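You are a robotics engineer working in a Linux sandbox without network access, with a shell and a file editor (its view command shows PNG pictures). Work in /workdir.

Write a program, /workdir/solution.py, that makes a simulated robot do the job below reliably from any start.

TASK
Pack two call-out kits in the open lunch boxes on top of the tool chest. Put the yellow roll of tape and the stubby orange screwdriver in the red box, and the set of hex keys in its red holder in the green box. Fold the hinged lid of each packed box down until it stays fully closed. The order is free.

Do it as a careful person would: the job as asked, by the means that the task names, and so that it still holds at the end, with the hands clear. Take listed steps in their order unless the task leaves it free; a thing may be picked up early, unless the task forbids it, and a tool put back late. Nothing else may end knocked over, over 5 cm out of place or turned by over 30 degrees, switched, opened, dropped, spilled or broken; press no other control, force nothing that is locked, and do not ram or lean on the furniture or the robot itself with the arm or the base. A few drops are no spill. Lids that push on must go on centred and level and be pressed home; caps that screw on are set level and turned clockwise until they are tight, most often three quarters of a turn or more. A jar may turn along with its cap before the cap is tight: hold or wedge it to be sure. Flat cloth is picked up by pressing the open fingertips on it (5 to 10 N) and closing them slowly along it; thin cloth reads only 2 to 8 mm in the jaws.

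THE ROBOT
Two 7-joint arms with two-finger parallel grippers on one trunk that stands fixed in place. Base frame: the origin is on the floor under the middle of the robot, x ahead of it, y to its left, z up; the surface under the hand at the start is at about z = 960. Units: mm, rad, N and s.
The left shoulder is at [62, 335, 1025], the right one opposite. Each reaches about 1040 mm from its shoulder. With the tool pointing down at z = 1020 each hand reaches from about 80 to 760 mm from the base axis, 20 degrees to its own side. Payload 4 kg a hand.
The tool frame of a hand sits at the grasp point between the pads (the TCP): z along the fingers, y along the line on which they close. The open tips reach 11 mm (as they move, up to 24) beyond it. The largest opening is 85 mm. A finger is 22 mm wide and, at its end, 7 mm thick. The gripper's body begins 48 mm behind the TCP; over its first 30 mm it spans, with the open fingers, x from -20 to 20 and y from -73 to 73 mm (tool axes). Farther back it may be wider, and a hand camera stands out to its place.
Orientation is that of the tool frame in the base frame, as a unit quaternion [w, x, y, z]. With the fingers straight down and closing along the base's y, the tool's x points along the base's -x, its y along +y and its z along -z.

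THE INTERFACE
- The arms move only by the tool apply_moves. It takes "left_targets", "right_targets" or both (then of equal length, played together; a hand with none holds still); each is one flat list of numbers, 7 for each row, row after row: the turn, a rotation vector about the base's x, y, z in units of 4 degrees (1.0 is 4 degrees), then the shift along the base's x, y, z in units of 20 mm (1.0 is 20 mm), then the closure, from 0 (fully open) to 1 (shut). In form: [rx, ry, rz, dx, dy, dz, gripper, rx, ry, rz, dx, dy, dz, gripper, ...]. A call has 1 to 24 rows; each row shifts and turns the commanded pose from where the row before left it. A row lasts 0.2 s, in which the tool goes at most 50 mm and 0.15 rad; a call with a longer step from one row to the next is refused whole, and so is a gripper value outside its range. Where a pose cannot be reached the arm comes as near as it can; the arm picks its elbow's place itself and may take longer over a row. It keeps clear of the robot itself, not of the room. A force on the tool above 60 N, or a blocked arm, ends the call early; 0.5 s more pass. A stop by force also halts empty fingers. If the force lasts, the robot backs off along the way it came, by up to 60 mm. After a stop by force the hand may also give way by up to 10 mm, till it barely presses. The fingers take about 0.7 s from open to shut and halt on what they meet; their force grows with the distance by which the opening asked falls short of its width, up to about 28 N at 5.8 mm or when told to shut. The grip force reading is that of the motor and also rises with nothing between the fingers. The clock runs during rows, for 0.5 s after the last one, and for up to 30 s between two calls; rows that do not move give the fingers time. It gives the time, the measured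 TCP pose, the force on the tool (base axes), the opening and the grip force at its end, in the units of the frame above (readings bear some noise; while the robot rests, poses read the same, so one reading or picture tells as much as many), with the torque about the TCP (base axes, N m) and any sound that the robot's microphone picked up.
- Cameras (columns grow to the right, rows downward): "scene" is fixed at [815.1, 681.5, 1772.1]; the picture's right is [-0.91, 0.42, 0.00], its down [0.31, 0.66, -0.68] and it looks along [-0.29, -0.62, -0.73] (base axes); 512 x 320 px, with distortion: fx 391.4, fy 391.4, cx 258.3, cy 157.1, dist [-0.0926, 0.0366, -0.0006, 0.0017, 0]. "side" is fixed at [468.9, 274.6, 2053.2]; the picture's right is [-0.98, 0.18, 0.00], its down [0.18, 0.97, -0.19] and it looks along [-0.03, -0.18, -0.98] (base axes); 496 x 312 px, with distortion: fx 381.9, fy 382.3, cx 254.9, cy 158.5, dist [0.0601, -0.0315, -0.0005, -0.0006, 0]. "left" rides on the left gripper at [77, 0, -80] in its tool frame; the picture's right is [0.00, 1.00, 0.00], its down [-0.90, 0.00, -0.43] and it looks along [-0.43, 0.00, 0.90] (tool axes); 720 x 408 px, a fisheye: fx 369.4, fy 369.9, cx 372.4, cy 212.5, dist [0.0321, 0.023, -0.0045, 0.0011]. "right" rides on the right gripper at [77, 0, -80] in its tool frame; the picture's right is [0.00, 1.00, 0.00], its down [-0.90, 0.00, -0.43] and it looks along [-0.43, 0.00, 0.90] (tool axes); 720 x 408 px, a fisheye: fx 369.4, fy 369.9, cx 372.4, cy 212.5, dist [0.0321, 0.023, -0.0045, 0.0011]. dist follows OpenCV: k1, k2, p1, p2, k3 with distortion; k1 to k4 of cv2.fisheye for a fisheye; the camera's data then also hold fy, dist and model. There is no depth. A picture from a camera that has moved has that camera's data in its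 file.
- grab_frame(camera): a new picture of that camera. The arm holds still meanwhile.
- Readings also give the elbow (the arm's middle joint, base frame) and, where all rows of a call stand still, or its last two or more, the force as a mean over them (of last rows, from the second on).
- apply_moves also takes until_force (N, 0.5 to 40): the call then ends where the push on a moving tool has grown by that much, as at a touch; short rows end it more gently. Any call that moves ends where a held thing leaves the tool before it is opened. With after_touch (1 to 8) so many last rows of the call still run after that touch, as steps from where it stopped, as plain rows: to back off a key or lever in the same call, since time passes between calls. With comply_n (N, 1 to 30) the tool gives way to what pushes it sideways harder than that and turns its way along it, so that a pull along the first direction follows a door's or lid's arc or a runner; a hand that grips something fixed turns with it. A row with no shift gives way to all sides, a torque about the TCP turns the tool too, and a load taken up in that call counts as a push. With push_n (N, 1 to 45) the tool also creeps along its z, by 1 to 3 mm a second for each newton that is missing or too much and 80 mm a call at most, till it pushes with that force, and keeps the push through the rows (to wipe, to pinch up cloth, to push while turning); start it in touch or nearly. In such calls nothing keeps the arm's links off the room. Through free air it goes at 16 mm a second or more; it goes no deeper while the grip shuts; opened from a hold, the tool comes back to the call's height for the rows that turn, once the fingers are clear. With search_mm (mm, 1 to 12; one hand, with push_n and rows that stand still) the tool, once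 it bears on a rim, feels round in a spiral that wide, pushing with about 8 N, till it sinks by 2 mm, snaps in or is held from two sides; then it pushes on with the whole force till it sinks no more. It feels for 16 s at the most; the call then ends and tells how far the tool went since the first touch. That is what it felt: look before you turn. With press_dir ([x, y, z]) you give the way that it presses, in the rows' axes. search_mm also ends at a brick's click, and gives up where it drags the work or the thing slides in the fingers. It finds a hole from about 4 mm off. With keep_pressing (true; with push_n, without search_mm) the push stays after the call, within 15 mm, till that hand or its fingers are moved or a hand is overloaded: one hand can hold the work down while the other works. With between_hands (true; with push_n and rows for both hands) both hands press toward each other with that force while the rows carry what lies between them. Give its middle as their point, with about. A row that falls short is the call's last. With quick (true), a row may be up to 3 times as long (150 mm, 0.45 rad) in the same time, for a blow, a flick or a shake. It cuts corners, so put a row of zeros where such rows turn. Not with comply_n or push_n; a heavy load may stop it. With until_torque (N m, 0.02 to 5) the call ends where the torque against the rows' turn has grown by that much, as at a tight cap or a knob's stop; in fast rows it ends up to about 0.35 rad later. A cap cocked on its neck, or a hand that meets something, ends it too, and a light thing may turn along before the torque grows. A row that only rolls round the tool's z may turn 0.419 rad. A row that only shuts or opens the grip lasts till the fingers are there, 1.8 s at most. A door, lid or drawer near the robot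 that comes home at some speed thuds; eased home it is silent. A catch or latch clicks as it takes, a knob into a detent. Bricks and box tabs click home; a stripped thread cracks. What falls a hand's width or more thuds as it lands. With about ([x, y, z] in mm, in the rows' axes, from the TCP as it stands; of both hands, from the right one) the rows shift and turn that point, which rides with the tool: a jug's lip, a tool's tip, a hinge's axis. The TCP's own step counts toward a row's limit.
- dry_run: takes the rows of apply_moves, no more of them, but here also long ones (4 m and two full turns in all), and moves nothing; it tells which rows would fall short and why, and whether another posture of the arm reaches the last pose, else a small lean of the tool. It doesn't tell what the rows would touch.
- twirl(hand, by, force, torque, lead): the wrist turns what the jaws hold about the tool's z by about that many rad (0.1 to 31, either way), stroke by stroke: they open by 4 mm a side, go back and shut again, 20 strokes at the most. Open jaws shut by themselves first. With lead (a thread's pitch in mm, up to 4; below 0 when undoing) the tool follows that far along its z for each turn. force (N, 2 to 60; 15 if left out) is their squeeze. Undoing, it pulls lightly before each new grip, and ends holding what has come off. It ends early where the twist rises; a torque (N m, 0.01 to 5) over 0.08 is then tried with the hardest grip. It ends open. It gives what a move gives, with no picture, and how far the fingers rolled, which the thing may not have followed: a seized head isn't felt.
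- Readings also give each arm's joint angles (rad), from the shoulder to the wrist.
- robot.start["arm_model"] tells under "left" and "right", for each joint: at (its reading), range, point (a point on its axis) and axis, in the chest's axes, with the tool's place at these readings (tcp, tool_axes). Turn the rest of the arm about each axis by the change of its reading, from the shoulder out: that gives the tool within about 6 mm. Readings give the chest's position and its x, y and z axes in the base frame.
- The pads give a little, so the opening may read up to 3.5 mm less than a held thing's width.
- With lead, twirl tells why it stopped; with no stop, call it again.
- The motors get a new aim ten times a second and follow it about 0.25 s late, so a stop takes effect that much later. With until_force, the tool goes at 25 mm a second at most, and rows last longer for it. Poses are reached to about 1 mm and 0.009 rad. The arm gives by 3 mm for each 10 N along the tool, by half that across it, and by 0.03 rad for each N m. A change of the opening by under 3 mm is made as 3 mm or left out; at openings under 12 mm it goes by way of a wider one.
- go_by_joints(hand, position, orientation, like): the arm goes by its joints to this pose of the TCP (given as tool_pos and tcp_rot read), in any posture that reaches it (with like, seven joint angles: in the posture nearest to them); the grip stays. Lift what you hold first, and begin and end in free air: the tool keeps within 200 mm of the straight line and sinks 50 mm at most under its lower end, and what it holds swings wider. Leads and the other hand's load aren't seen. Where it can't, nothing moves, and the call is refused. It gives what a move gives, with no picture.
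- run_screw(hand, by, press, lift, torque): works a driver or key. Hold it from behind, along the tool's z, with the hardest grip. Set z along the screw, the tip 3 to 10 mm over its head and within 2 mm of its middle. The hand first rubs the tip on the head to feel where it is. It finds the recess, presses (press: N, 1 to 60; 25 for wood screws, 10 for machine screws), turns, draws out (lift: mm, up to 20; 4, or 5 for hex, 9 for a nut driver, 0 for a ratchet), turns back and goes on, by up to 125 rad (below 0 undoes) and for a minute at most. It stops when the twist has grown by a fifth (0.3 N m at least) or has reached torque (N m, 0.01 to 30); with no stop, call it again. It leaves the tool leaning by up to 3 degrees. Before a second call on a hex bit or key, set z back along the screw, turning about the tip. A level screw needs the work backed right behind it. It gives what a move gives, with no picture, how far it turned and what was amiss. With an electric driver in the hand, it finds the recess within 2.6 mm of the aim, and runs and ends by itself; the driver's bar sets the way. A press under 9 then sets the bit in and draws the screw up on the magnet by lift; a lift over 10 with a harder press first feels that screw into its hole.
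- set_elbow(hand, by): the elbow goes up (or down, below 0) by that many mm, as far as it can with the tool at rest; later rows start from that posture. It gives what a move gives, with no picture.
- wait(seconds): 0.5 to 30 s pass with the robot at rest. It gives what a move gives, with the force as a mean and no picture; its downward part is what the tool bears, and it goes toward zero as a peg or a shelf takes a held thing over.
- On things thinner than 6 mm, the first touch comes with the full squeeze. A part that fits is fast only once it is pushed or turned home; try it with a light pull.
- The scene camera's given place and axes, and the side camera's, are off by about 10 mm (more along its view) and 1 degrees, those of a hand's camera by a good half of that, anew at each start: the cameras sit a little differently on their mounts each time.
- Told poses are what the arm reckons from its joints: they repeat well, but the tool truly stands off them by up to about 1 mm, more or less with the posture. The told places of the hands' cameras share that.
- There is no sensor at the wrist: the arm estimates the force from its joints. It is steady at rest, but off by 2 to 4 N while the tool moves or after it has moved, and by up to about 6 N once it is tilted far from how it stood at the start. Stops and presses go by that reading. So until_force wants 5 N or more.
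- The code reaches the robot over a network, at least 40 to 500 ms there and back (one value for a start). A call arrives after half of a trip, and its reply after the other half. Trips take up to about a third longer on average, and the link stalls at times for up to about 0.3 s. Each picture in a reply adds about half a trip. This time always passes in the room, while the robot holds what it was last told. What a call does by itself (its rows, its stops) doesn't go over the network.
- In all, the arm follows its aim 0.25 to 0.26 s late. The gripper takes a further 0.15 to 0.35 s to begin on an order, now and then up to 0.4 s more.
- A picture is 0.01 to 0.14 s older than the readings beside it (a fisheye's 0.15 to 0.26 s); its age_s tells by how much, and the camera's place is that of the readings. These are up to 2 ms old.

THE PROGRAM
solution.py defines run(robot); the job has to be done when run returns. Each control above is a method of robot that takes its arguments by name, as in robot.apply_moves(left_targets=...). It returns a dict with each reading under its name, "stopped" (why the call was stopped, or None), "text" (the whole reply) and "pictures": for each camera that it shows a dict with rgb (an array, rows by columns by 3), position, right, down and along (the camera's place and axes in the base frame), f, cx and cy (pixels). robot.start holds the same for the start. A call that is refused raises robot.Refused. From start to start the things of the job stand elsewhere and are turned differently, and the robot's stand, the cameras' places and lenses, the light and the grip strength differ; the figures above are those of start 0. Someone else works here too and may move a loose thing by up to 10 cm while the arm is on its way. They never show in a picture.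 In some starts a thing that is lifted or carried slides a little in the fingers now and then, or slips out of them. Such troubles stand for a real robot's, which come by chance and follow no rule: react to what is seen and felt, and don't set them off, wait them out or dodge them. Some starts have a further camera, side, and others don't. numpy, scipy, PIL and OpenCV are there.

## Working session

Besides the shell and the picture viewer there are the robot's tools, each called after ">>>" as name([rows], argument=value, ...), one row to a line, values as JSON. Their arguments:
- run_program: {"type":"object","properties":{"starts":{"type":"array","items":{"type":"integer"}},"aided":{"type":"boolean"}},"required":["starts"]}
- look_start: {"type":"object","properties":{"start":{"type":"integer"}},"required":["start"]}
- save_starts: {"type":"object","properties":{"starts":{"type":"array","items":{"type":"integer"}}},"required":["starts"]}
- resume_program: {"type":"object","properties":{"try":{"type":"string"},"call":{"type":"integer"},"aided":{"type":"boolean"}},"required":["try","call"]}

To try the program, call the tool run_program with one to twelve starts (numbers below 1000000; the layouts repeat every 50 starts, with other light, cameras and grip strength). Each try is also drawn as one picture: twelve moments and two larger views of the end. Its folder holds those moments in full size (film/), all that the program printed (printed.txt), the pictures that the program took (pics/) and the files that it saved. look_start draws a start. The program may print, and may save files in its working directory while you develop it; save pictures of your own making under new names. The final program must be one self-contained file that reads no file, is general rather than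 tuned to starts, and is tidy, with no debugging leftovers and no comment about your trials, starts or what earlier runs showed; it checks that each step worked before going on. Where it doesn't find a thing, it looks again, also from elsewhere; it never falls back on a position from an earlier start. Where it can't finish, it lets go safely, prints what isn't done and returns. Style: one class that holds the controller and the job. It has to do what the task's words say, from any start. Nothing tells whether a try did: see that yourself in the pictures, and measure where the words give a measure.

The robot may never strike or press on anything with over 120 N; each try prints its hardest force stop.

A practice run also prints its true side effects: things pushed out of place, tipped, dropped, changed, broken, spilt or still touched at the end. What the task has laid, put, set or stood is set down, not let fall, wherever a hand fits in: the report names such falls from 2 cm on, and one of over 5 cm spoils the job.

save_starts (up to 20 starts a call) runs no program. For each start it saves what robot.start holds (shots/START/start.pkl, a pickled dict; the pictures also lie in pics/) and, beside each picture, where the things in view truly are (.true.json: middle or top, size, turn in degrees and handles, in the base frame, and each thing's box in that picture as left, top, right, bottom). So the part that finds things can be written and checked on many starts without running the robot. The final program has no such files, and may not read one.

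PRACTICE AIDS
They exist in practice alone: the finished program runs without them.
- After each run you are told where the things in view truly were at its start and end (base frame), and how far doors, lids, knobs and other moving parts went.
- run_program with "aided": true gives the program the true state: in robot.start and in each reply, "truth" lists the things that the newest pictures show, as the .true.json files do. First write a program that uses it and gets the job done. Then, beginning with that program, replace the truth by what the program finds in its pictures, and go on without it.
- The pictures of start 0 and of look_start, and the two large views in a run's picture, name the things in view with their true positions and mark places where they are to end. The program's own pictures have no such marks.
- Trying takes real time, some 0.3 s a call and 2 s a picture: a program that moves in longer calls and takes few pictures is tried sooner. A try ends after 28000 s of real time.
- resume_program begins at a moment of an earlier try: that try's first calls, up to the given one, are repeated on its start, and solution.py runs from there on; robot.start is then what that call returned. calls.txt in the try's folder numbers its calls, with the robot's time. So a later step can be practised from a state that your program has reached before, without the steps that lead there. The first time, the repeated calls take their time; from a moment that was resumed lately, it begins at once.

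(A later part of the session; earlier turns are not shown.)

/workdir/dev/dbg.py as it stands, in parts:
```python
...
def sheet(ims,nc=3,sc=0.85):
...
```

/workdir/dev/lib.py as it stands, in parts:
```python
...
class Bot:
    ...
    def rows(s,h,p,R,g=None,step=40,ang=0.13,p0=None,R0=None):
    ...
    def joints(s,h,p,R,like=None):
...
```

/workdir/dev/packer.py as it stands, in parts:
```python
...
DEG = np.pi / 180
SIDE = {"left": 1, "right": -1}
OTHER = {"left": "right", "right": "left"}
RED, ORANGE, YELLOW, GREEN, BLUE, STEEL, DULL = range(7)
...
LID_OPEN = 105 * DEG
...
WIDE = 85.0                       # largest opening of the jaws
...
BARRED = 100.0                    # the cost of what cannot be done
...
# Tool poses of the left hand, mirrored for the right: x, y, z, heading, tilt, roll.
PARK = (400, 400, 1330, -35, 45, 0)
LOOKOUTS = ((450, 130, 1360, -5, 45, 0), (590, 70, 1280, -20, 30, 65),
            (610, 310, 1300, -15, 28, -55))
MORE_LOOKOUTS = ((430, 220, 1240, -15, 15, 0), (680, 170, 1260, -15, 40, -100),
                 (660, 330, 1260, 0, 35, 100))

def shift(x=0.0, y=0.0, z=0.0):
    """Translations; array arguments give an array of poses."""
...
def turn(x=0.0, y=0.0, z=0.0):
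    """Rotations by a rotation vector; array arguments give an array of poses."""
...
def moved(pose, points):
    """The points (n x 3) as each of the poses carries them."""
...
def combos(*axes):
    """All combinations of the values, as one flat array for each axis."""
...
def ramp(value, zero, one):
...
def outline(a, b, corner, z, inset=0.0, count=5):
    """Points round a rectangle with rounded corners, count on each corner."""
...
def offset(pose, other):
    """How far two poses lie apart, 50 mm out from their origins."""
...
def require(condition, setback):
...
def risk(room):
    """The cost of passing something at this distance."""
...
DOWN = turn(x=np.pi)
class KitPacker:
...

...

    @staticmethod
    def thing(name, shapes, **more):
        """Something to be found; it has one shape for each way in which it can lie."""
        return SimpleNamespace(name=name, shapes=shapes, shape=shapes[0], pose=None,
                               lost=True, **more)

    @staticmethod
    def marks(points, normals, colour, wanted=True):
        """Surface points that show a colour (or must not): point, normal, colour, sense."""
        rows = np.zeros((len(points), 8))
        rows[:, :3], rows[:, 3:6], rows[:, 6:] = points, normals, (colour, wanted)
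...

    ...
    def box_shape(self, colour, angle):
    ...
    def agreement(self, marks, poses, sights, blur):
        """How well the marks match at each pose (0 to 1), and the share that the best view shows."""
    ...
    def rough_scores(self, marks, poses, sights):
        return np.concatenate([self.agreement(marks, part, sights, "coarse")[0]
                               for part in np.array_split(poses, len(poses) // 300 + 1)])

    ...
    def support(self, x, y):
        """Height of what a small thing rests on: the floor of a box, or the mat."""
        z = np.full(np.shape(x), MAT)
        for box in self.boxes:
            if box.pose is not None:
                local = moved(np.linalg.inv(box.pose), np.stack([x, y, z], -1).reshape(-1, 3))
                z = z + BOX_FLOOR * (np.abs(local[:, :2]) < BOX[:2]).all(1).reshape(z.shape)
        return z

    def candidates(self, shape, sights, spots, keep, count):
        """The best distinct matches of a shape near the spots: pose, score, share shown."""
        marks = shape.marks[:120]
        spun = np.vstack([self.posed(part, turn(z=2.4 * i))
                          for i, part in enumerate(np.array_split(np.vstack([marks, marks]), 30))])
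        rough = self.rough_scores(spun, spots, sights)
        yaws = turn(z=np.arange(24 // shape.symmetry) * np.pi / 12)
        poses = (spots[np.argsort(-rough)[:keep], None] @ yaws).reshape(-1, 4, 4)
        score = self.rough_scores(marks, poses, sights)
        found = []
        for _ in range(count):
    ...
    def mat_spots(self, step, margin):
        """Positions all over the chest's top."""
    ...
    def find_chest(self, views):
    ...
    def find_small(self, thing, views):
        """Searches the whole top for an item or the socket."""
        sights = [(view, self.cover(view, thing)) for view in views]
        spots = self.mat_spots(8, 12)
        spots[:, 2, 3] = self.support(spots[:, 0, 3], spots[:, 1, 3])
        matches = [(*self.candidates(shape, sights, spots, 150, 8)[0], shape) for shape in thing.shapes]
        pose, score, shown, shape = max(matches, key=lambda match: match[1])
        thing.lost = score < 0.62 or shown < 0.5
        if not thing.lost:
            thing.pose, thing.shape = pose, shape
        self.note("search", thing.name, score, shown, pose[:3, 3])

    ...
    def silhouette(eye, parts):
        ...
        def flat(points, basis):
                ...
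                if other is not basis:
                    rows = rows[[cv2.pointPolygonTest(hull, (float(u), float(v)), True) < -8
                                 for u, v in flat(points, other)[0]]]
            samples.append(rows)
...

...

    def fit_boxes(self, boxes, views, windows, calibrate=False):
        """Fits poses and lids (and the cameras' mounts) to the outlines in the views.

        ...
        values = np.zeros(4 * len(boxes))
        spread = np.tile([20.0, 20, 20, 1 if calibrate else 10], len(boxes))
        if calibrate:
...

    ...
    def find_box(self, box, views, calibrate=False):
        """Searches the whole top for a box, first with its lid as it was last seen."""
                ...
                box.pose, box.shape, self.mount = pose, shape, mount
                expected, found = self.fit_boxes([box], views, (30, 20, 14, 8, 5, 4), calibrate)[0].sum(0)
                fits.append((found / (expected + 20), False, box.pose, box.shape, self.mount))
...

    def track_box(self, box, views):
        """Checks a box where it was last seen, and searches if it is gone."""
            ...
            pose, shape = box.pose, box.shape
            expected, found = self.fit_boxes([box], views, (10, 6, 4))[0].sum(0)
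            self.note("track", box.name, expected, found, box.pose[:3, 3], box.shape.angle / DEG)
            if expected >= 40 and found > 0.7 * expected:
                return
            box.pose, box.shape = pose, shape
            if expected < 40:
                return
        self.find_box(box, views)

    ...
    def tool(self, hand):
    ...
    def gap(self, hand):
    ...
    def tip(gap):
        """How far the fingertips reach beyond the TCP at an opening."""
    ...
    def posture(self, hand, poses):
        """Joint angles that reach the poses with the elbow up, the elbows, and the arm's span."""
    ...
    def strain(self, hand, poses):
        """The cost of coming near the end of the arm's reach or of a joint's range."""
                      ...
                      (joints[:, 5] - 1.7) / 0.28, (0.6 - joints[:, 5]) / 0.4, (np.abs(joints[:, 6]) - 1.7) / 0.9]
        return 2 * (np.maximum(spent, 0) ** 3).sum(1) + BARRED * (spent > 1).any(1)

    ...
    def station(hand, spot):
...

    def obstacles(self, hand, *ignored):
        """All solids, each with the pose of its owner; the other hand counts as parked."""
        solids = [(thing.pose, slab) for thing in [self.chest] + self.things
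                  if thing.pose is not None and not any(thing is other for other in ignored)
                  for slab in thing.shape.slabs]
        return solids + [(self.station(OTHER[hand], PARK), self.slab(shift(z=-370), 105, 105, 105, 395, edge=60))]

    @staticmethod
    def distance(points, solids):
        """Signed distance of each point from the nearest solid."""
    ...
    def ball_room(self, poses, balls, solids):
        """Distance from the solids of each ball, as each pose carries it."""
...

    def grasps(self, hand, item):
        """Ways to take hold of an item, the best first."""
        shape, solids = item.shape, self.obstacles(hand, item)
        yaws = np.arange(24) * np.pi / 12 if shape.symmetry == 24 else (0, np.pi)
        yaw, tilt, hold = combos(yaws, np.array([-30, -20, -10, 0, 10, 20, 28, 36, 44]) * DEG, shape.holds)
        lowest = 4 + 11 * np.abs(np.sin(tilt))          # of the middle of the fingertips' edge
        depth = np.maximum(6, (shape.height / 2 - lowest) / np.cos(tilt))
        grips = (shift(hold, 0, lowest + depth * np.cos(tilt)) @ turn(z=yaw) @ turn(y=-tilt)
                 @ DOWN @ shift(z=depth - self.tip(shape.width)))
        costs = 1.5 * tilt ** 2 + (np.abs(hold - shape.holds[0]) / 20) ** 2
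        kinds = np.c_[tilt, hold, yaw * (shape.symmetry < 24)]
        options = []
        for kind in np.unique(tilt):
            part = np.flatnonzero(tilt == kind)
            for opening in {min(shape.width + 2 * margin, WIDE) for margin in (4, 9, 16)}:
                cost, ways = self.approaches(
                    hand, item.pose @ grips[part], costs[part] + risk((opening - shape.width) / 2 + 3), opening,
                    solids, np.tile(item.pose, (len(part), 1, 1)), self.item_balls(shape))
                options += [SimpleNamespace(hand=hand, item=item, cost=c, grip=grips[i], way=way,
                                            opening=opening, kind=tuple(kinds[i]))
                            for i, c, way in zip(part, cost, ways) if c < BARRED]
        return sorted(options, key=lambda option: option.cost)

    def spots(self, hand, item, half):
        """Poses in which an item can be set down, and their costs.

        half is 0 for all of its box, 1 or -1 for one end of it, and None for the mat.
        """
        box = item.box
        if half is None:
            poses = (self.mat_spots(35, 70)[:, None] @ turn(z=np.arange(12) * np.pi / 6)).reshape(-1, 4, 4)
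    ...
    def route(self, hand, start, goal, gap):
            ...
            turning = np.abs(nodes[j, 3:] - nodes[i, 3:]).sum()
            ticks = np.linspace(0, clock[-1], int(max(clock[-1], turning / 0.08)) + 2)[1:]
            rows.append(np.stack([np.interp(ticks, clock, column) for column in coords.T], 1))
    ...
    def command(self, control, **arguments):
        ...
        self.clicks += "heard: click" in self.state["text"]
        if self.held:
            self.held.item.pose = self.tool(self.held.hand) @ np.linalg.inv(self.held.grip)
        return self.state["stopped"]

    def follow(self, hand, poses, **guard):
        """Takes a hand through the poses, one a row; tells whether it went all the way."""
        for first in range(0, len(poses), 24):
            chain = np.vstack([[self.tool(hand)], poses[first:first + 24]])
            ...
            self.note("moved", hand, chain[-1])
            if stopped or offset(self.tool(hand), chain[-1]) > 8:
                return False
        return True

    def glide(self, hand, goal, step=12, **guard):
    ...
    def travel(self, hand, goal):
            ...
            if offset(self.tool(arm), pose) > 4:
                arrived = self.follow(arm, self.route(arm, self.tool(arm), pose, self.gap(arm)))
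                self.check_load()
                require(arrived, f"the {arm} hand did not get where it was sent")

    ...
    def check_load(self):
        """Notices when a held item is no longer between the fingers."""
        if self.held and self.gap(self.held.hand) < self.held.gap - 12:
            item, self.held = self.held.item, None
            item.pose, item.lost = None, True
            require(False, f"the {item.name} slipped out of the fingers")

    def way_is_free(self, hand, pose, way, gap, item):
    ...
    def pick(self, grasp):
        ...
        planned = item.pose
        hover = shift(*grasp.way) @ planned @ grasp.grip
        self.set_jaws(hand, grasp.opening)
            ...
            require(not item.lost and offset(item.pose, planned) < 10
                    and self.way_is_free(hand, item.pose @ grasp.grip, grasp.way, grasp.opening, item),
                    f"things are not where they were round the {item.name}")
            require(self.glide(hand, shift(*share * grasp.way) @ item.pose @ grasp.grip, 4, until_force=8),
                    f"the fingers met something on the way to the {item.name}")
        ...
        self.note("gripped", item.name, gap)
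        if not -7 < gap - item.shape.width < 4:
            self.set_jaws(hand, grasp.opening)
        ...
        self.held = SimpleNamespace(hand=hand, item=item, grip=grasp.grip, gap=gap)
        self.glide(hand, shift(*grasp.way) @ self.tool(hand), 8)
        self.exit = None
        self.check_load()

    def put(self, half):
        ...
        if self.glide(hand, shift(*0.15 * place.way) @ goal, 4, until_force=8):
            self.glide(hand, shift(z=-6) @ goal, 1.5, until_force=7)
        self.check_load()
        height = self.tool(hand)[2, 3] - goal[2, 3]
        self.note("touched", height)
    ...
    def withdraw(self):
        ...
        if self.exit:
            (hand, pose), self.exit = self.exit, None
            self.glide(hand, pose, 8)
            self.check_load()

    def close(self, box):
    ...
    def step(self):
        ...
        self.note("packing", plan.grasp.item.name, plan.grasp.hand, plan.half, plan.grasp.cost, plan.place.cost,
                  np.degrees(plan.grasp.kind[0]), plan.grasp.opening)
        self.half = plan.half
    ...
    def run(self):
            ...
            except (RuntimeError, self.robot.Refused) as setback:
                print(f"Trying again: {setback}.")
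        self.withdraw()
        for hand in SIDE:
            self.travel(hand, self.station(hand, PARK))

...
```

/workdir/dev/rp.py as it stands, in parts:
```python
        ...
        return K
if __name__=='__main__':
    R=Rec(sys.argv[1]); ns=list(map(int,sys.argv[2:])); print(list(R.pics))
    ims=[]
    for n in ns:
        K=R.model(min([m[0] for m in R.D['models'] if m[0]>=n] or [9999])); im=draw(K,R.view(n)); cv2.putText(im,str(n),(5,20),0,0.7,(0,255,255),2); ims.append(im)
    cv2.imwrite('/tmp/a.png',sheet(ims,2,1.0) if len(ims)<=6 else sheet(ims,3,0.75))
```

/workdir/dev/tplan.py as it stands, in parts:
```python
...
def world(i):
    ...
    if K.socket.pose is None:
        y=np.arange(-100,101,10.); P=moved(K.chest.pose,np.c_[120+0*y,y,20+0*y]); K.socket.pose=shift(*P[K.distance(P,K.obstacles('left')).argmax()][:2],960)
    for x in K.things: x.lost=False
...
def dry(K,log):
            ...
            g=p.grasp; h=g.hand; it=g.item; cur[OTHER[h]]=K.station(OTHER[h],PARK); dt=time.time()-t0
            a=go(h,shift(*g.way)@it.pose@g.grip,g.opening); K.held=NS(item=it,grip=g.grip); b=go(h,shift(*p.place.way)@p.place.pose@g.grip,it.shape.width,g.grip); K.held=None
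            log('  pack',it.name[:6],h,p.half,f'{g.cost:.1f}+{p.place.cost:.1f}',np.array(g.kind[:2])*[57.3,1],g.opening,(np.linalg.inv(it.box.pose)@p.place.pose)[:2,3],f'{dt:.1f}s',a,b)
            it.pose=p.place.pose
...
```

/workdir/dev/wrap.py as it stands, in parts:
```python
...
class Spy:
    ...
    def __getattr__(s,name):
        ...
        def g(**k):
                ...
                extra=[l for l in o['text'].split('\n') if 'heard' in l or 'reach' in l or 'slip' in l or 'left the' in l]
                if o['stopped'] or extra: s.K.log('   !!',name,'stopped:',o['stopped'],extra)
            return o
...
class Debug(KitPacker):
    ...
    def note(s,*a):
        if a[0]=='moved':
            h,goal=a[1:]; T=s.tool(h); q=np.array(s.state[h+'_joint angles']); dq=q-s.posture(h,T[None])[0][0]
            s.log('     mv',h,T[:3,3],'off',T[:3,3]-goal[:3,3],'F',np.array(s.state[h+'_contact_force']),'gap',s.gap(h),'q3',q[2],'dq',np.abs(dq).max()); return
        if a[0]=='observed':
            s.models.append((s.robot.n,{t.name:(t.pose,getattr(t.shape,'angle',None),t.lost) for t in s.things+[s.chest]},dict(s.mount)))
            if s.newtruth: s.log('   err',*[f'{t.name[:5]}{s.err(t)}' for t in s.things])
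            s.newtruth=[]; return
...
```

```bash
cd /workdir/dev; python3 - <<'EOF'
s=open('packer.py').read()
def rep(a,b,n=1):
    global s
    assert s.count(a)>=1,a
    s=s.replace(a,b)
rep("PARK = (400, 400, 1330, -35, 45, 0)","PARK = (530, 420, 1310, -52, 46, -32)")
rep("LOOKOUTS = ((450, 130, 1360, -5, 45, 0), (590, 70, 1280, -20, 30, 65),\n            (610, 310, 1300, -15, 28, -55))",
    "LOOKOUTS = ((590, 70, 1280, -20, 30, 65), (540, 130, 1340, -10, 30, 0),\n            (610, 310, 1300, -15, 28, -55))")
rep("MORE_LOOKOUTS = ((430, 220, 1240, -15, 15, 0), (680, 170, 1260, -15, 40, -100),\n                 (660, 330, 1260, 0, 35, 100))",
    "MORE_LOOKOUTS = ((680, 170, 1260, -15, 40, -100), (430, 170, 1280, -15, 15, 0),\n                 (660, 230, 1260, 0, 35, 100))")
# strain: upper arm leaning back
rep("return 2 * (np.maximum(spent, 0) ** 3).sum(1) + BARRED * (spent > 1).any(1)",
    "upright = 2 * np.maximum(0.15 - joints[:, 1], 0)\n        return 2 * (np.maximum(spent, 0) ** 3).sum(1) + upright + BARRED * (spent > 1).any(1)")
# search weighting
rep('''        return np.concatenate([self.agreement(marks, part, sights, "coarse")[0]
                               for part in np.array_split(poses, len(poses) // 300 + 1)])''',
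'''        score, shown = np.hstack([self.agreement(marks, part, sights, "coarse")
                                  for part in np.array_split(poses, len(poses) // 300 + 1)])
        return score * ramp(shown, -0.7, 0.8)''')
rep('''        spots = self.mat_spots(8, 12)
        spots[:, 2, 3] = self.support(spots[:, 0, 3], spots[:, 1, 3])
        matches = [(*self.candidates(shape, sights, spots, 150, 8)[0], shape) for shape in thing.shapes]
        pose, score, shown, shape = max(matches, key=lambda match: match[1])
''','''        solids = self.solids(other for other in self.things if other is not thing and not other.lost)
        spots = self.mat_spots(8, 12)
        spots[:, 2, 3] = self.support(spots[:, 0, 3], spots[:, 1, 3])
        spots = spots[self.distance(spots[:, :3, 3] + (0, 0, 15), solids) > 8]
        matches = [(None, 0, 0, None)]
        for shape in thing.shapes:
            matches += [(*match, shape) for match in self.candidates(shape, sights, spots, 150, 8)
                        if self.ball_room(match[0], self.item_balls(shape), solids).min() > -9]
        pose, score, shown, shape = max(matches, key=lambda match: match[1] * ramp(match[2], -0.7, 0.8))
''')
rep('self.note("search", thing.name, score, shown, pose[:3, 3])','self.note("search", thing.name, score, shown, None if pose is None else pose[:3, 3])')
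rep('''    def obstacles(self, hand, *ignored):
        """All solids, each with the pose of its owner; the other hand counts as parked."""
        solids = [(thing.pose, slab) for thing in [self.chest] + self.things
                  if thing.pose is not None and not any(thing is other for other in ignored)
                  for slab in thing.shape.slabs]
        return solids + [(self.station(OTHER[hand], PARK), self.slab(shift(z=-370), 105, 105, 105, 395, edge=60))]
''','''    @staticmethod
    def solids(things):
        """The slabs of the things, each with the pose of its owner."""
        return [(thing.pose, slab) for thing in things if thing.pose is not None for slab in thing.shape.slabs]

    def obstacles(self, hand, ignored):
        """All that a hand can run into, but for one thing; the other hand counts as parked."""
        parked = self.station(OTHER[hand], PARK), self.slab(shift(z=-370), 105, 105, 105, 395, edge=60)
        return self.solids(thing for thing in [self.chest] + self.things if thing is not ignored) + [parked]
''')
# hinge margin
rep('''                    rows = rows[[cv2.pointPolygonTest(hull, (float(u), float(v)), True) < -8
                                 for u, v in flat(points, other)[0]]]''','''                    rows = rows[[cv2.pointPolygonTest(hull, (float(u), float(v)), True) < -8 * 400 / abs(depth)
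                                 for (u, v), depth in zip(*flat(points, other))]]''')
rep('''            if expected >= 40 and found > 0.7 * expected:
                return
            box.pose, box.shape = pose, shape
            if expected < 40:
                return
''','''            if found > max(0.7 * expected, 35):
                return
            box.pose, box.shape = pose, shape
            if expected < 25 or expected < 60 and found > 0.5 * expected:
                return
''')
rep('''        for box in self.boxes:
            self.find_box(box, views, calibrate=first)
        if first and not any(box.lost for box in self.boxes):
            for box in self.boxes:
                if abs(box.shape.angle - LID_OPEN) < 8 * DEG:
                    box.shape = self.box_shape(box.colour, LID_OPEN)
            self.fit_boxes(self.boxes, views, (10, 6, 4, 3), calibrate=True)
            self.find_chest(views)
        for thing in self.exposed():
            self.find_small(thing, views)

    def observe(self):
        """Brings all positions up to date from where the hands stand."""
        views = self.snap(*SIDE)
        for box in self.boxes:
''','''            for box in self.boxes:
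                self.find_box(box, views, calibrate=True)
                if abs(box.shape.angle - LID_OPEN) < 8 * DEG:
                    box.shape = self.box_shape(box.colour, LID_OPEN)
            self.fit_boxes([box for box in self.boxes if not box.lost], views, (10, 6, 4, 3), calibrate=True)
            self.find_chest(views)
        self.update(views)

    def observe(self):
        self.update(self.snap(*SIDE))

    def update(self, views):
        """Brings all positions up to date; what lies in a box moves with it."""
        for box in self.boxes:
''')
rep('''            if stopped or offset(self.tool(hand), chain[-1]) > 8:
                return False
        return True''','''            if stopped or offset(self.tool(hand), chain[-1]) > 8:
                self.check_load()
                return False
        return True''')
rep('''                arrived = self.follow(arm, self.route(arm, self.tool(arm), pose, self.gap(arm)))
                self.check_load()
                require(arrived, f"the {arm} hand did not get where it was sent")''','''                require(self.follow(arm, self.route(arm, self.tool(arm), pose, self.gap(arm))),
                        f"the {arm} hand did not get where it was sent")''')
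rep('''        if self.held and self.gap(self.held.hand) < self.held.gap - 12:
            item, self.held = self.held.item, None
            item.pose, item.lost = None, True
            require(False, f"the {item.name} slipped out of the fingers")
''','''        if self.held:
            self.command(self.robot.wait, seconds=0.6)
            if self.gap(self.held.hand) < 15:
                item, self.held = self.held.item, None
                item.pose, item.lost = None, True
                require(False, f"the {item.name} slipped out of the fingers")
''')
rep('''        self.glide(hand, shift(*grasp.way) @ self.tool(hand), 8)
        self.exit = None
        self.check_load()
''','''        self.exit = hand, shift(*grasp.way) @ self.tool(hand)
        self.withdraw()
''')
rep('''            self.glide(hand, shift(z=-6) @ goal, 1.5, until_force=7)
        self.check_load()
''','''            self.glide(hand, shift(z=-6) @ goal, 1.5, until_force=7)
''')
rep('''            (hand, pose), self.exit = self.exit, None
            self.glide(hand, pose, 8)
            self.check_load()
''','''            self.glide(*self.exit, 8)
            self.exit = None
''')
rep('''                print(f"Trying again: {setback}.")
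''','''                print(f"Trying again: {setback}.")
                self.withdraw()
                self.observe()
''')
rep("turning / 0.08)","turning / 0.12)")
open('packer.py','w').write(s)
s=open('tplan.py').read(); s=s.replace("K.obstacles('left')","K.obstacles('left',None)"); open('tplan.py','w').write(s)
s=open('wrap.py').read()
s=s.replace("""dq=q-s.posture(h,T[None])[0][0]""","""dq=q-s.posture(h,T[None])[0][0]""").replace("'q3',q[2],'dq',np.abs(dq).max())","'q',np.round(q,1),'dq',np.abs(dq[4:]).max())")
s=s.replace("getattr(t.shape,'angle',None),t.lost)","getattr(t.shape,'angle',None),t.lost,[x is t.shape for x in t.shapes].index(True) if not hasattr(t,'colour') else 0)")
s=s.replace("            if s.newtruth: s.log(","""            if s.held:
                T=[x for x in s.newtruth if x['name']==NAMES[s.held.item.name]]
                if T: s.log('   held',np.array(T[0]['centre'])-(s.held.item.pose@[0,0,s.held.item.shape.height/2,1])[:3],{k:v for k,v in T[0].items() if k in('yaw','tilt','size')})
            if s.newtruth: s.log(""")
s=s.replace("if o['stopped'] or extra: s.K.log('   !!',name,'stopped:',o['stopped'],extra)","if o['stopped'] or extra: s.K.log('   !!',name,'stopped:',str(o['stopped'])[:90],[e[:150] for e in extra if 'stopped in' not in e])")
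open('wrap.py','w').write(s)
EOF
cat > tperc.py.new <<'EOF'
EOF
rm tperc.py.new
python3 - <<'EOF'
s=open('/workdir/dev/tperc.py').read()
i=s.index("if __name__=='__main__':")
s=s[:i]+'''if __name__=='__main__':
  for f in sorted(glob.glob('../runs/00[78]*/survey.pkl'))[int(sys.argv[1]):int(sys.argv[2])]:
    t0=time.time(); K,V,D=load(f); T=D['truth']; sc={}
    K.note=lambda *a: sc.__setitem__(a[1],np.round(a[2:4],2).tolist()) if a[0]=='search' else 0
    K.survey((),V); print(f[8:19],*[f'{t.name[:4]} {sc[t.name][0]} {err(t,T)}' for t in K.things],round(time.time()-t0))
'''
open('/workdir/dev/tperc.py','w').write(s)
EOF
export OMP_NUM_THREADS=1; python3 tperc.py 0 6 > /tmp/p0 2>&1 & python3 tperc.py 6 11; wait; cat /tmp/p0
cat > t1.py <<'EOF'
from rp import *
R=Rec('009'); K=R.model(72); V=[R.view(n) for n in (80,83,87,93,96,100)]
K.find_small(K.items[1],V)
for n in (33,37,45,52,57,61,67,71,107,111,119,126):
    K=R.model(53); K.track_box(K.boxes[0],[R.view(n)])
EOF
python3 t1.py
```

```text
008_start59 red  0.91 [ 0.4 -0.9 -0.1] gree 0.9 [ 0.2  0.3 -0.2] tape 0.97 [ 1.7 -0.3 -0. ] scre 0.9 [-1.3 -0.1  1.2] hex  0.89 [ 1.1  0.6 -0. ] sock 0.96 [0.6 0.4 0. ] 7
008_start72 red  0.93 [-0.5  0.2 -0.1] gree 0.94 [0.5 0.6 0.1] tape 0.95 [-0.1  0.6 -0. ] scre 0.88 [0.2 1.6 1.4] hex  0.78 [-1.1  0.7 -0.1] sock 0.92 [-0.4  1.3  0. ] 6
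008_start73 red  0.95 [-0.  -0.6  0.6] gree 0.96 [ 1.3 -1.   0.1] tape 0.97 [ 1.6 -1.4  0. ] scre 0.93 [ 3.3 -0.9 -1.3] hex  0.86 [ 0.6 -1.3  0.8] sock 0.92 [ 1.  -0.6  0. ] 7
008_start76 red  0.85 [-1.5  0.6  0.2] gree 0.97 [-0.1  0.1  0.2] tape 0.75 [-1.5 -0.4  0. ] scre 0.89 [-0.7  1.9  0.7] hex  0.83 [ 0.7 -0.2  0.7] sock 0.78 [1.  1.9 0. ] 8
008_start81 red  0.89 [-0.5 -1.6 -0.1] gree 0.96 [-1.  -0.6 -0.2] tape 0.82 [-0.8 -0.5  0. ] scre 0.87 [ 1.6 -1.2  1.8] hex  0.89 [-1.6 -0.3 -0. ] sock 0.9 [-0.5 -0.4  0. ] 9
007_start0/ red  0.93 [ 0.6 -0.4  0.1] gree 0.96 [0.5 0.4 0.3] tape 0.98 [1.  0.5 0. ] scre 0.88 [-0.5  0.5 -0.5] hex  0.71 [-0.1  1.1 -0.6] sock 0.91 [0.8 1.3 0. ] 8
007_start7/ red  0.93 [-1.2  0.2 -0.1] gree 0.87 [-0.2  1.4 -0.3] tape 0.98 [-0.5  0.4  0. ] scre 0.91 [-0.3  0.2 -2. ] hex  0.79 [-2.3  1.2  0.1] sock 0.92 [-0.7  1.8  0. ] 8
007_start8/ red  0.9 [-1.6 -0.   0.2] gree 0.94 [ 0.9 -0.5 -0.3] tape 0.95 [-1.4 -0.3 -0. ] scre 0.86 [-1.7  0.4 -1.4] hex  0.68 [-0.2 -1.2  0.8] sock 0.93 [ 0.2 -0.1  0. ] 10
008_start52 red  0.9 [ 0.3 -0.1  0.1] gree 0.96 [ 0.7  0.3 -0.3] tape 0.93 [ 1.  0. -0.] scre 0.94 [ 0.6  0.9 -1.6] hex  0.86 [0.3 1.5 0.3] sock 0.93 [1.5 1.  0. ] 9
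008_start53 red  0.93 [-0.9  0.6  0.1] gree 0.96 [-0.4  0.1 -0.3] tape 0.9 [ 0.6  0.6 -0. ] scre 0.92 [-1.  -0.1 -1.6] hex  0.81 [-0.8  1.  -0.3] sock 0.8 [0.5 0.8 0. ] 9
008_start55 red  0.93 [-1.  -0.9  0. ] gree 0.97 [ 0.6 -0.5  0. ] tape 0.9 [-0.8 -1.7  0. ] scre 0.92 [ 0.6 -0.   0.1] hex  0.86 [-0.5 -0.5  0.8] sock 0.93 [-0.4 -0.5  0. ] 8
      search screwdriver 0.82 1.00 [618.5 233.2 963. ]
      track red box 0 0 [665.4 235.9 960. ] 104.94
      track red box 0 0 [665.4 235.9 960. ] 104.94
      track red box 41 37 [665.8 236.3 960. ] 103.63
      track red box 42 41 [665.4 235.9 960. ] 102.57
      track red box 0 0 [665.4 235.9 960. ] 104.94
      track red box 0 0 [665.4 235.9 960. ] 104.94
      track red box 34 34 [665.2 236.1 960. ] 105.92
      track red box 25 25 [665.  237.7 960. ] 107.51
      track red box 31 31 [665.  236.4 960. ] 106.61
      track red box 24 23 [664.9 237.8 960. ] 105.90
      track red box 36 30 [666.6 235.2 960. ] 100.86
      track red box 35 34 [666.4 234.8 960. ] 99.00
```

```bash
cd /workdir/dev; python3 - <<'EOF'
s=open('packer.py').read()
def rep(a,b,n=1):
    global s
    assert s.count(a)>=1,a
    s=s.replace(a,b)
rep("def fit_boxes(self, boxes, views, windows, calibrate=False):","def fit_boxes(self, boxes, views, windows, lid_spread, calibrate=False):")
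rep("np.tile([20.0, 20, 20, 1 if calibrate else 10], len(boxes))","np.tile([20, 20, 20, lid_spread], len(boxes))")
rep("expected, found = self.fit_boxes([box], views, (30, 20, 14, 8, 5, 4), calibrate)[0].sum(0)",
    "expected, found = self.fit_boxes([box], views, (30, 20, 14, 8, 5, 4), 1.0 if calibrate else 10.0,\n                                                 calibrate)[0].sum(0)")
rep("self.fit_boxes([box], views, (10, 6, 4))","self.fit_boxes([box], views, (10, 6, 4), 0.3)")
rep("views, (10, 6, 4, 3), calibrate=True)","views, (10, 6, 4, 3), 1.0, calibrate=True)")
rep('''            if found > max(0.7 * expected, 35):
                return
            box.pose, box.shape = pose, shape
            if expected < 25 or expected < 60 and found > 0.5 * expected:
                return
''','''            if found > max(0.7 * expected, 24):
                return
            box.pose, box.shape = pose, shape
            if found > 0.7 * expected - 10:
                return
''')
open('packer.py','w').write(s)
EOF
cat > top.py <<'EOF'
from tplan import *
def top(K,sc=0.9,extra=()):
    im=np.full((int(760*sc),int(620*sc),3),255,np.uint8)[:, :]
    def px(P): return np.c_[(P[:,0]-340)*sc,(380-P[:,1])*sc].astype(np.int32)
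    for t,c in zip([K.chest]+K.things,[(200,100,0),(0,0,220),(0,160,0),(0,200,220),(0,120,255),(150,0,150),(80,80,80)]):
        for sl in t.shape.slabs[:1 if t is K.chest else 9]:
            P=np.vstack([moved(t.pose@sl.pose,outline(sl.a,sl.b,sl.corner,z)) for z in (0,sl.height)])
            cv2.polylines(im,[cv2.convexHull(px(P))],True,c,1,cv2.LINE_AA)
    for P in extra:
        for p,r in zip(px(P),P[:,3]): cv2.circle(im,tuple(p.tolist()),int(r*sc),(120,120,120),1)
    return im
if __name__=='__main__':
    from dbg import sheet
    ims=[]
    for i in map(int,sys.argv[1:]):
        im=top(world(i),0.5); cv2.putText(im,str(i),(5,20),0,0.7,(0,0,0),2); ims.append(im)
    cv2.imwrite('/tmp/a.png',sheet(ims,6,1))
EOF
python3 top.py 0 3 4 5 6 7 8 9 21 22 23 26 27 31 1 2 10 11
```

```text
(no output)
```

View /tmp/a.png

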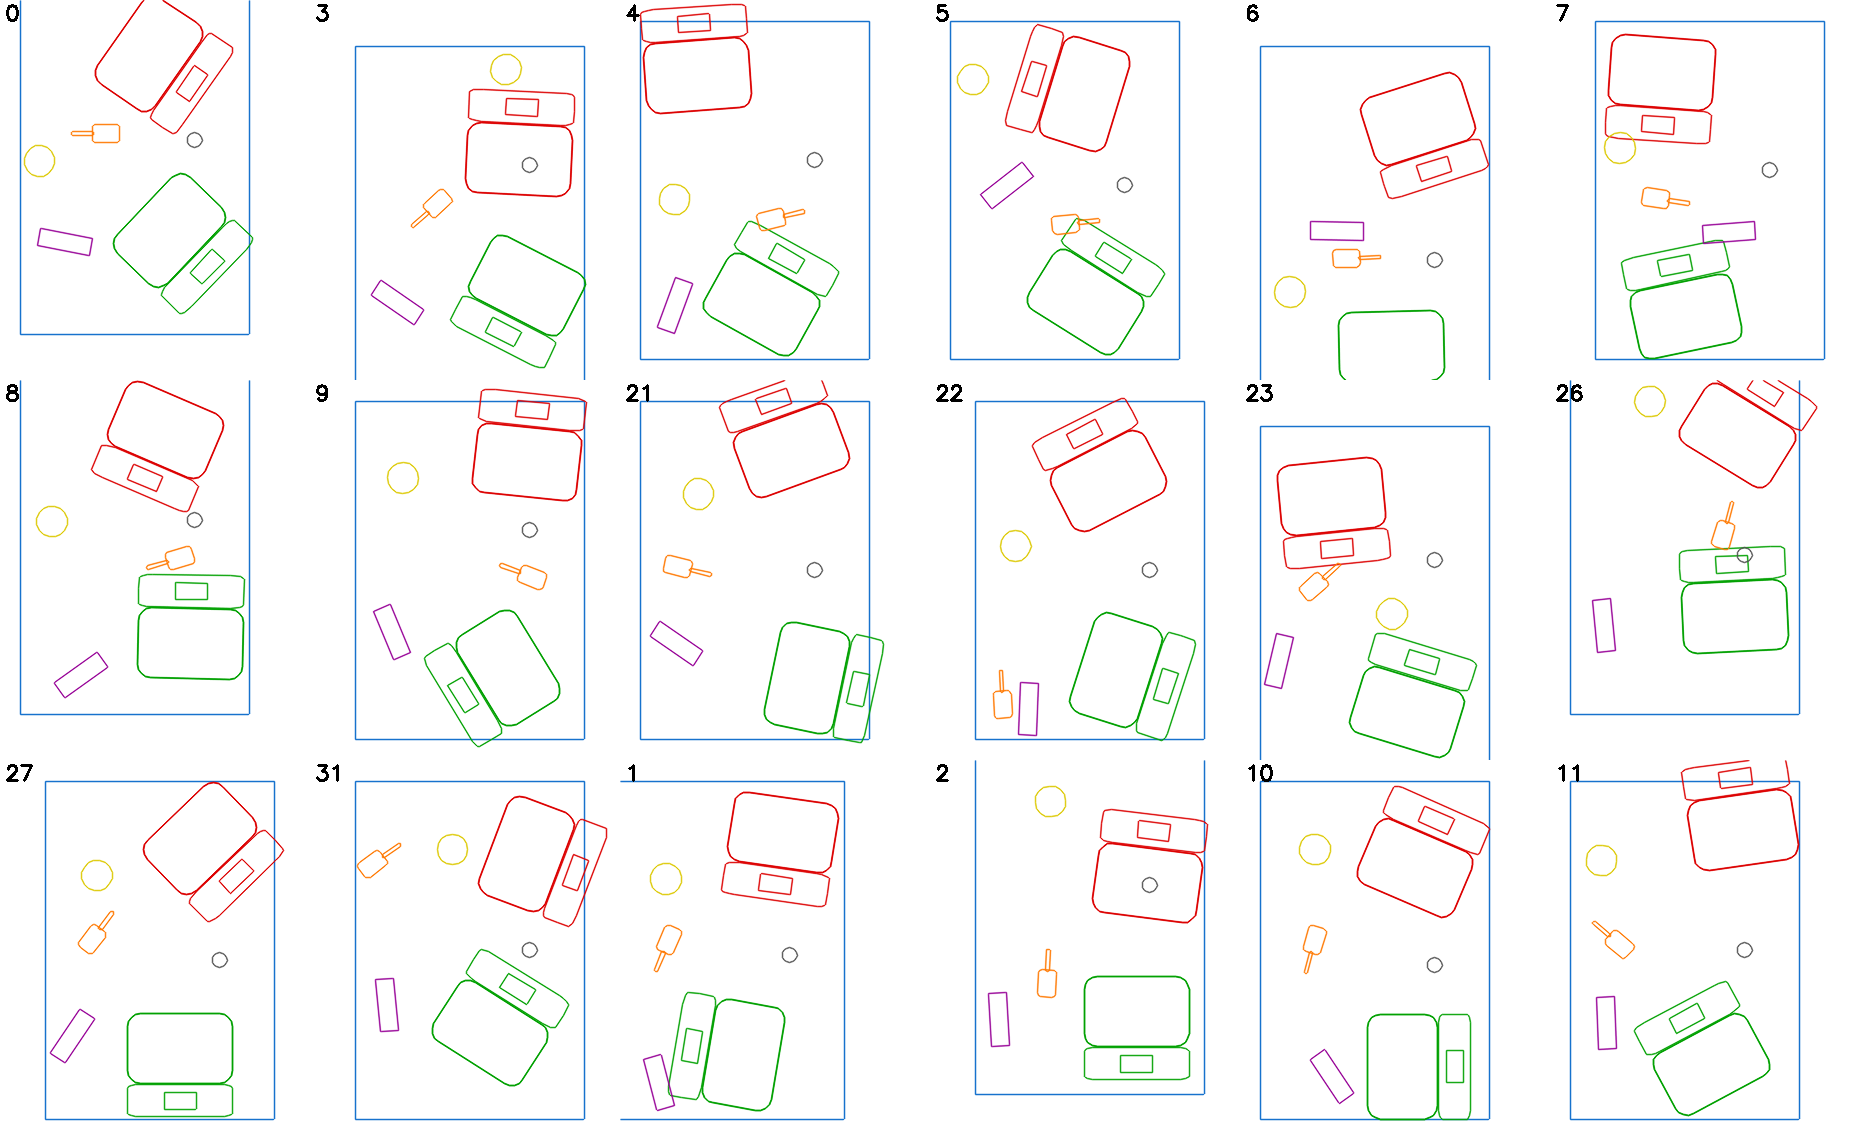

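```bash
cd /workdir/dev; python3 - <<'EOF'
s=open('packer.py').read()
def rep(a,b,n=1):
    global s
    assert s.count(a)>=1,a
    s=s.replace(a,b)
i=s.index("    def grasps(self, hand, item):"); j=s.index("    def spots(self")
s=s[:i]+'''    def grasps(self, hand, item):
        """Ways to take hold of an item, the best first.

        The hand may tilt between the pads and, on a long item, sway a little round it.
        """
        shape, solids = item.shape, self.obstacles(hand, item)
        yaws, sways = (np.arange(0, 360, 15), [0]) if shape.symmetry == 24 else ([0, 180], [0, -9, 9, -18, 18])
        yaw, sway, tilt, hold = combos(np.radians(yaws), np.radians(sways),
                                       np.radians([-30, -20, -10, 0, 10, 20, 28, 36, 44]), shape.holds)
        lowest = 4 + 11 * np.abs(np.sin(tilt)) + 26 * np.abs(np.sin(sway))     # middle of the fingertips
        depth = np.maximum(6, (shape.height / 2 - lowest) / np.cos(tilt))
        grips = (shift(hold, 0, lowest + depth * np.cos(tilt)) @ turn(z=yaw) @ turn(y=-tilt)
                 @ DOWN @ shift(z=depth - self.tip(shape.width)))
        reaches = shift(z=shape.height / 2) @ turn(x=sway) @ shift(z=-shape.height / 2) @ grips
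        costs = 1.5 * tilt ** 2 + 5 * np.abs(sway) + (np.abs(hold - shape.holds[0]) / 20) ** 2
        kinds = np.c_[tilt, hold, yaw * (shape.symmetry < 24)]
        options = []
        for kind in np.unique(tilt):
            part = np.flatnonzero(tilt == kind)
            for opening in {min(shape.width + 2 * margin, WIDE) for margin in (4, 9, 16)}:
                slack = (opening - shape.width - shape.height * np.abs(sway[part])) / 2
                cost, ways = self.approaches(
                    hand, item.pose @ reaches[part], costs[part] + risk(slack + 3), opening,
                    solids, np.tile(item.pose, (len(part), 1, 1)), self.item_balls(shape))
                options += [SimpleNamespace(hand=hand, item=item, cost=c, reach=reaches[i], grip=grips[i], way=way,
                                            opening=opening, kind=tuple(kinds[i]), sway=sway[i])
                            for i, c, way in zip(part, cost, ways) if c < BARRED]
        return sorted(options, key=lambda option: option.cost)

'''+s[j:]
rep("hover = shift(*grasp.way) @ planned @ grasp.grip","hover = shift(*grasp.way) @ planned @ grasp.reach")
rep("self.way_is_free(hand, item.pose @ grasp.grip,","self.way_is_free(hand, item.pose @ grasp.reach,")
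rep("shift(*share * grasp.way) @ item.pose @ grasp.grip","shift(*share * grasp.way) @ item.pose @ grasp.reach")
rep("if not -7 < gap - item.shape.width < 4:","if not -7 < gap - item.shape.width < 7:")
rep("np.degrees(plan.grasp.kind[0]), plan.grasp.opening)","np.degrees(plan.grasp.kind[0]), np.degrees(plan.grasp.sway), plan.grasp.kind[1], plan.grasp.opening)")
open('packer.py','w').write(s)
s=open('tplan.py').read()
rep("@it.pose@g.grip,g.opening)","@it.pose@g.reach,g.opening)")
rep("np.array(g.kind[:2])*[57.3,1]","np.r_[g.kind[:2],g.sway]*[57.3,1,57.3]")
rep("K.distance(P,K.obstacles('left',None)).argmax()","(K.distance(P,K.obstacles('left',None))-1000*(K.support(P[:,0],P[:,1])>961)).argmax()")
open('tplan.py','w').write(s)
EOF
export OMP_NUM_THREADS=1; python3 tplan.py 0 1 3 4 5 > /tmp/p0 & python3 tplan.py 7 21 22 26 31; wait; cat /tmp/p0
```

```text
== 7
  pack screwd left -1 0.2+0.6 [  0. -21.   0.] 68 [-46. -10.] 3.6s [2L 23r c34 z1308 s0 n11 0.1s] [4L 27r c17 z1206 s0 n193 0.4s]
  pack tape left 0 2.6+2.9 [-30.   0.   0.] 80 [44.  0.] 1.5s [4L 41r c15 z1258 s0 n111 0.2s] [3L 55r c18 z1058 s1 n19 0.2s]
  close red box right 0.5 [ 0.  30.  30.  30.   0.  96.2 23.7 17.7] 1.3s [2L 17r c54 z1306 s0 n19 0.1s]
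  NO PLAN ['hex key set']
  worst 100.0 room 15
== 21
  pack screwd left -1 0.2+0.6 [-10. -25.   0.] 68 [-46. -10.] 4.1s [1L 18r c56 z1302 s0 n3 0.1s] [1L 23r c28 z1061 s0 n95 0.3s]
  pack hex ke right 0 0.6+0.6 [10.  0.  0.] 68 [11.  0.] 2.4s [1L 23r c56 z1305 s0 n3 0.1s] [1L 18r c26 z1061 s0 n45 0.2s]
  NO CLOSE green box
  worst 100.0 room 26
== 22
  pack tape left 1 0.5+0.8 [20.  0.  0.] 85.0 [ 46. -10.] 3.7s [2L 20r c65 z1305 s0 n5 0.1s] [2L 14r c16 z1063 s0 n47 0.2s]
  pack screwd left 0 5.3+0.8 [ 28. -25.   0.] 44 [-44.   0.] 2.1s [2L 18r c16 z1094 s0 n175 0.3s] [2L 20r c26 z1062 s0 n43 0.2s]
  close red box left 0.5 [  0.   30.   15.  -30.   45.   96.   22.9  17.9] 0.8s [4L 24r c24 z1227 s0 n41 0.1s]
  pack hex ke right 0 2.7+0.8 [-30.   0.   0.] 68 [11.  0.] 1.1s [1L 21r c56 z1304 s0 n3 0.1s] [3L 47r c22 z1062 s0 n71 0.3s]
  NO CLOSE green box
  worst 100.0 room 16
== 26
  pack hex ke right 0 0.4+0.3 [20.  0.  0.] 68 [0. 0.] 3.0s [1L 13r c56 z1299 s0 n3 0.1s] [1L 18r c24 z1062 s0 n39 0.2s]
  close green box left 0.6 [  0.   30.   30.  -30.    0.   96.2  25.   16.7] 0.7s [1L 12r c53 z1302 s0 n3 0.1s]
  pack tape left 1 1.0+0.7 [20.  0.  0.] 85.0 [46. 10.] 2.2s [2L 21r c40 z1143 s0 n75 0.2s] [1L 22r c25 z1058 s0 n15 0.2s]
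  pack screwd left 0 2.7+0.6 [ 20. -21.  -9.] 68 [-44.   0.] 1.0s [2L 22r c44 z1135 s0 n15 0.1s] [1L 21r c27 z1066 s0 n51 0.2s]
  close red box left 2.2 [-60.   18.   22.5 -30.  -45.   88.6  16.4   9.3] 0.4s [2L 14r c33 z1252 s0 n33 0.1s]
  worst 3.3 room 24
== 31
  pack hex ke right 0 0.5+0.4 [10.  0.  0.] 68 [-11.  -0.] 3.7s [1L 13r c56 z1299 s0 n3 0.1s] [1L 18r c25 z1061 s0 n31 0.2s]
  close green box left 1.4 [-30.   18.   37.5 -15.  -45.   96.5  16.6  11. ] 0.9s [1L 17r c33 z1305 s0 n3 0.1s]
  pack tape left -1 0.7+0.9 [28.  0.  0.] 85.0 [-46.  10.] 2.2s [2L 18r c35 z1156 s0 n55 0.2s] [2L 13r c33 z1073 s0 n19 0.2s]
  pack screwd left 0 5.4+1.1 [ 20. -21.   9.] 68 [44. -0.] 1.0s [2L 33r c50 z1093 s1 n71 0.2s] [2L 30r c23 z1066 s1 n111 0.3s]
  NO CLOSE red box
  worst 100.0 room 23
== 0
  pack hex ke right 0 0.2+0.3 [10.  0.  0.] 68 [11.  0.] 3.4s [1L 20r c56 z1303 s0 n3 0.1s] [2L 13r c23 z1073 s0 n35 0.2s]
  close green box right 2.2 [60.  18.  30.  30.  45.  90.8 16.9  7.9] 0.5s [3L 22r c12 z1220 s0 n87 0.2s]
  pack screwd left -1 0.3+0.7 [ 20. -25.   0.] 68 [-46. -10.] 2.2s [1L 16r c56 z1301 s0 n3 0.1s] [2L 26r c31 z1071 s0 n47 0.2s]
  pack tape left 0 3.0+1.0 [-20.   0.   0.] 85.0 [44. 10.] 0.9s [2L 23r c31 z1144 s0 n25 0.2s] [1L 16r c28 z1058 s0 n55 0.2s]
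  close red box right 2.5 [30.  18.  45.  30.  45.  96.5 17.5  7.1] 0.4s [1L 17r c31 z1305 s0 n15 0.1s]
  worst 4.0 room 12
== 1
  pack screwd left 1 0.2+0.6 [  0. -21.   0.] 68 [46. 10.] 4.4s [2L 30r c55 z1308 s0 n47 0.2s] [3L 23r c32 z1073 s0 n11 0.2s]
  pack tape left 0 0.5+0.7 [20.  0.  0.] 85.0 [-44.  10.] 2.0s [2L 16r c35 z1094 s0 n5 0.1s] [2L 28r c26 z1058 s0 n9 0.2s]
  close red box right 0.6 [  0.   30.   45.   15.  -45.   96.   24.8  17.7] 1.1s [1L 15r c52 z1304 s0 n3 0.1s]
  pack hex ke left 0 3.0+0.7 [44. 14.  0.] 68 [11.  0.] 1.0s [3L 25r c19 z1302 s0 n103 0.2s] [4L 35r c21 z1075 s0 n19 0.2s]
  close green box left 0.5 [  0.   30.   30.   15.  -45.   96.   23.5  17.2] 1.3s [3L 27r c35 z1268 s0 n23 0.1s]
  worst 3.7 room 19
== 3
  pack hex ke right 0 0.4+0.6 [20.  0.  0.] 68 [11. -0.] 3.5s [1L 21r c56 z1304 s0 n3 0.1s] [3L 17r c26 z1070 s0 n41 0.2s]
  close green box right 0.5 [  0.   30.   22.5  30.  -45.   96.1  23.2  17.6] 0.7s [3L 27r c35 z1303 s0 n17 0.1s]
  pack screwd right -1 0.5+0.8 [ 28. -29.   0.] 68 [-46. -10.] 2.1s [2L 12r c53 z1130 s0 n9 0.1s] [1L 7r c28 z1062 s0 n11 0.2s]
  pack tape left 0 2.5+3.3 [36.  0.  0.] 85.0 [ 44. -10.] 0.4s [1L 12r c35 z1297 s0 n3 0.1s] [4L 40r c26 z1093 s0 n9 0.2s]
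  close red box left 0.7 [  0.   30.   30.  -30.  -90.   96.1  24.7  14.7] 0.7s [3L 27r c30 z1252 s0 n17 0.1s]
  worst 5.8 room 26
== 4
  pack hex ke right 0 0.6+0.3 [20.  0.  0.] 68 [ 0. -0.] 3.1s [1L 11r c47 z1296 s0 n3 0.1s] [1L 19r c23 z1062 s0 n63 0.3s]
  close green box left 0.9 [-30.   30.   30.  -30.  -90.   96.1  24.8  13.9] 1.2s [1L 19r c45 z1305 s0 n3 0.1s]
  pack tape left -1 0.4+0.8 [-10.   0.   0.] 85.0 [-46.  10.] 3.3s [2L 21r c40 z1137 s0 n59 0.2s] [1L 12r c28 z1057 s0 n31 0.2s]
  pack screwd right 0 0.5+1.2 [ 20. -21.   0.] 68 [44. 10.] 1.1s [1L 15r c42 z1301 s0 n3 0.1s] [1L 12r c29 z1062 s0 n63 0.2s]
  close red box left 0.5 [  0.   30.    7.5 -30.  -90.   96.   23.6  16.5] 0.7s [1L 21r c45 z1306 s0 n3 0.1s]
  worst 1.7 room 23
== 5
  pack hex ke right 0 0.1+0.3 [0. 0. 0.] 68 [-11.  -0.] 3.1s [1L 16r c51 z1301 s0 n3 0.1s] [2L 19r c24 z1075 s0 n21 0.2s]
  close green box left 1.2 [  0.   30.   37.5 -30.  -45.   95.9  27.4  10.7] 1.0s [1L 16r c41 z1304 s0 n3 0.1s]
  pack screwd left -1 2.5+0.6 [  0. -25. -18.] 68 [-46. -10.] 2.6s [2L 13r c30 z1164 s0 n21 0.1s] [1L 17r c26 z1068 s0 n55 0.2s]
  pack tape left 0 2.5+0.8 [20.  0.  0.] 85.0 [ 44. -10.] 0.8s [3L 24r c25 z1247 s0 n27 0.1s] [4L 32r c7 z1081 s0 n21 0.2s]
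  close red box right 0.7 [  0.   30.   30.  -30.  -90.   96.2  24.   17.7] 1.4s [2L 23r c42 z1309 s0 n55 0.2s]
  worst 3.2 room 7
```

```bash
cd /workdir/dev; cat > t3.py <<'EOF'
from tplan import *
K=world(7); K.boxes[0].shape=K.box_shape(RED,0); K.items[0].pose=K.items[1].pose=None; it=K.items[2]
print(it.pose[:3,3],it.pose[:3,0],K.boxes[1].pose[:3,3],K.socket.pose[:3,3])
for h in SIDE:
    G=K.grasps(h,it); print(h,len(G),[(round(g.cost,1),np.degrees([g.kind[0],g.sway,g.kind[2]]).round().tolist(),g.kind[1]) for g in G[:5]])
    sol=K.obstacles(h,it); res=[]
    for yaw in (0,np.pi):
      for sw in range(-45,46,5):
        for tl in range(-60,61,10):
          for hold in (-35,-14,0,14,35):
            T=it.pose@shift(z=14)@turn(x=sw*DEG)@shift(hold,0,2)@turn(z=yaw)@turn(y=-tl*DEG)@DOWN@shift(z=6-K.tip(36))
            st=K.strain(h,T[None])[0]
            if st<BARRED: res.append((K.hand_room(h,T[None],50,sol)[0],abs(sw),sw,tl,hold,yaw,st))
    for sw in range(0,46,5): print('  ',np.array(max([r for r in res if r[1]==sw])))
EOF
OMP_NUM_THREADS=1 python3 t3.py
```

```text
[698. -85. 960.] [1.  0.1 0. ] [ 612. -253.  960.] [779.  40. 960.]
left 0 []
   [-15.2   0.    0.   60.  -35.    0.    0.1]
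   [ -9.7   5.   -5.   60.  -35.    0.    0.3]
   [ -5.8  10.  -10.   60.  -35.    0.    0.6]
   [ -1.6  15.  -15.   60.  -35.    0.    1.4]
   [ 13.3  20.  -20.   10.   35.    0.    1.9]
   [ 18.8  25.  -25.   10.   35.    0.    0.5]
   [ 21.9  30.  -30.    0.   14.    0.    1.8]
   [ 16.5  35.  -35.    0.   14.    0.    0.6]
   [ 11.   40.  -40.    0.   35.    0.    0.9]
   [  5.5  45.  -45.    0.   35.    0.    0.3]
right 0 []
   [-7.3  0.   0.  10.  35.   0.   0.9]
   [ 2.3  5.  -5.  10.  35.   0.   1.6]
   [ -5.8  10.  -10.   60.  -35.    0.    2. ]
   [ -1.6  15.  -15.   60.  -35.    0.    1.4]
   [  3.  20. -20.  60. -35.   0.   1.]
   [  8.9  25.  -25.   40.  -35.    0.    0. ]
   [ 15.7  30.  -30.   20.   35.    0.    0.6]
   [ 15.1  35.  -35.   10.  -35.    0.    0.8]
   [  9.7  40.  -40.   10.  -35.    0.    1.8]
   [  1.9  45.  -45.   20.   14.    0.    0.9]
```

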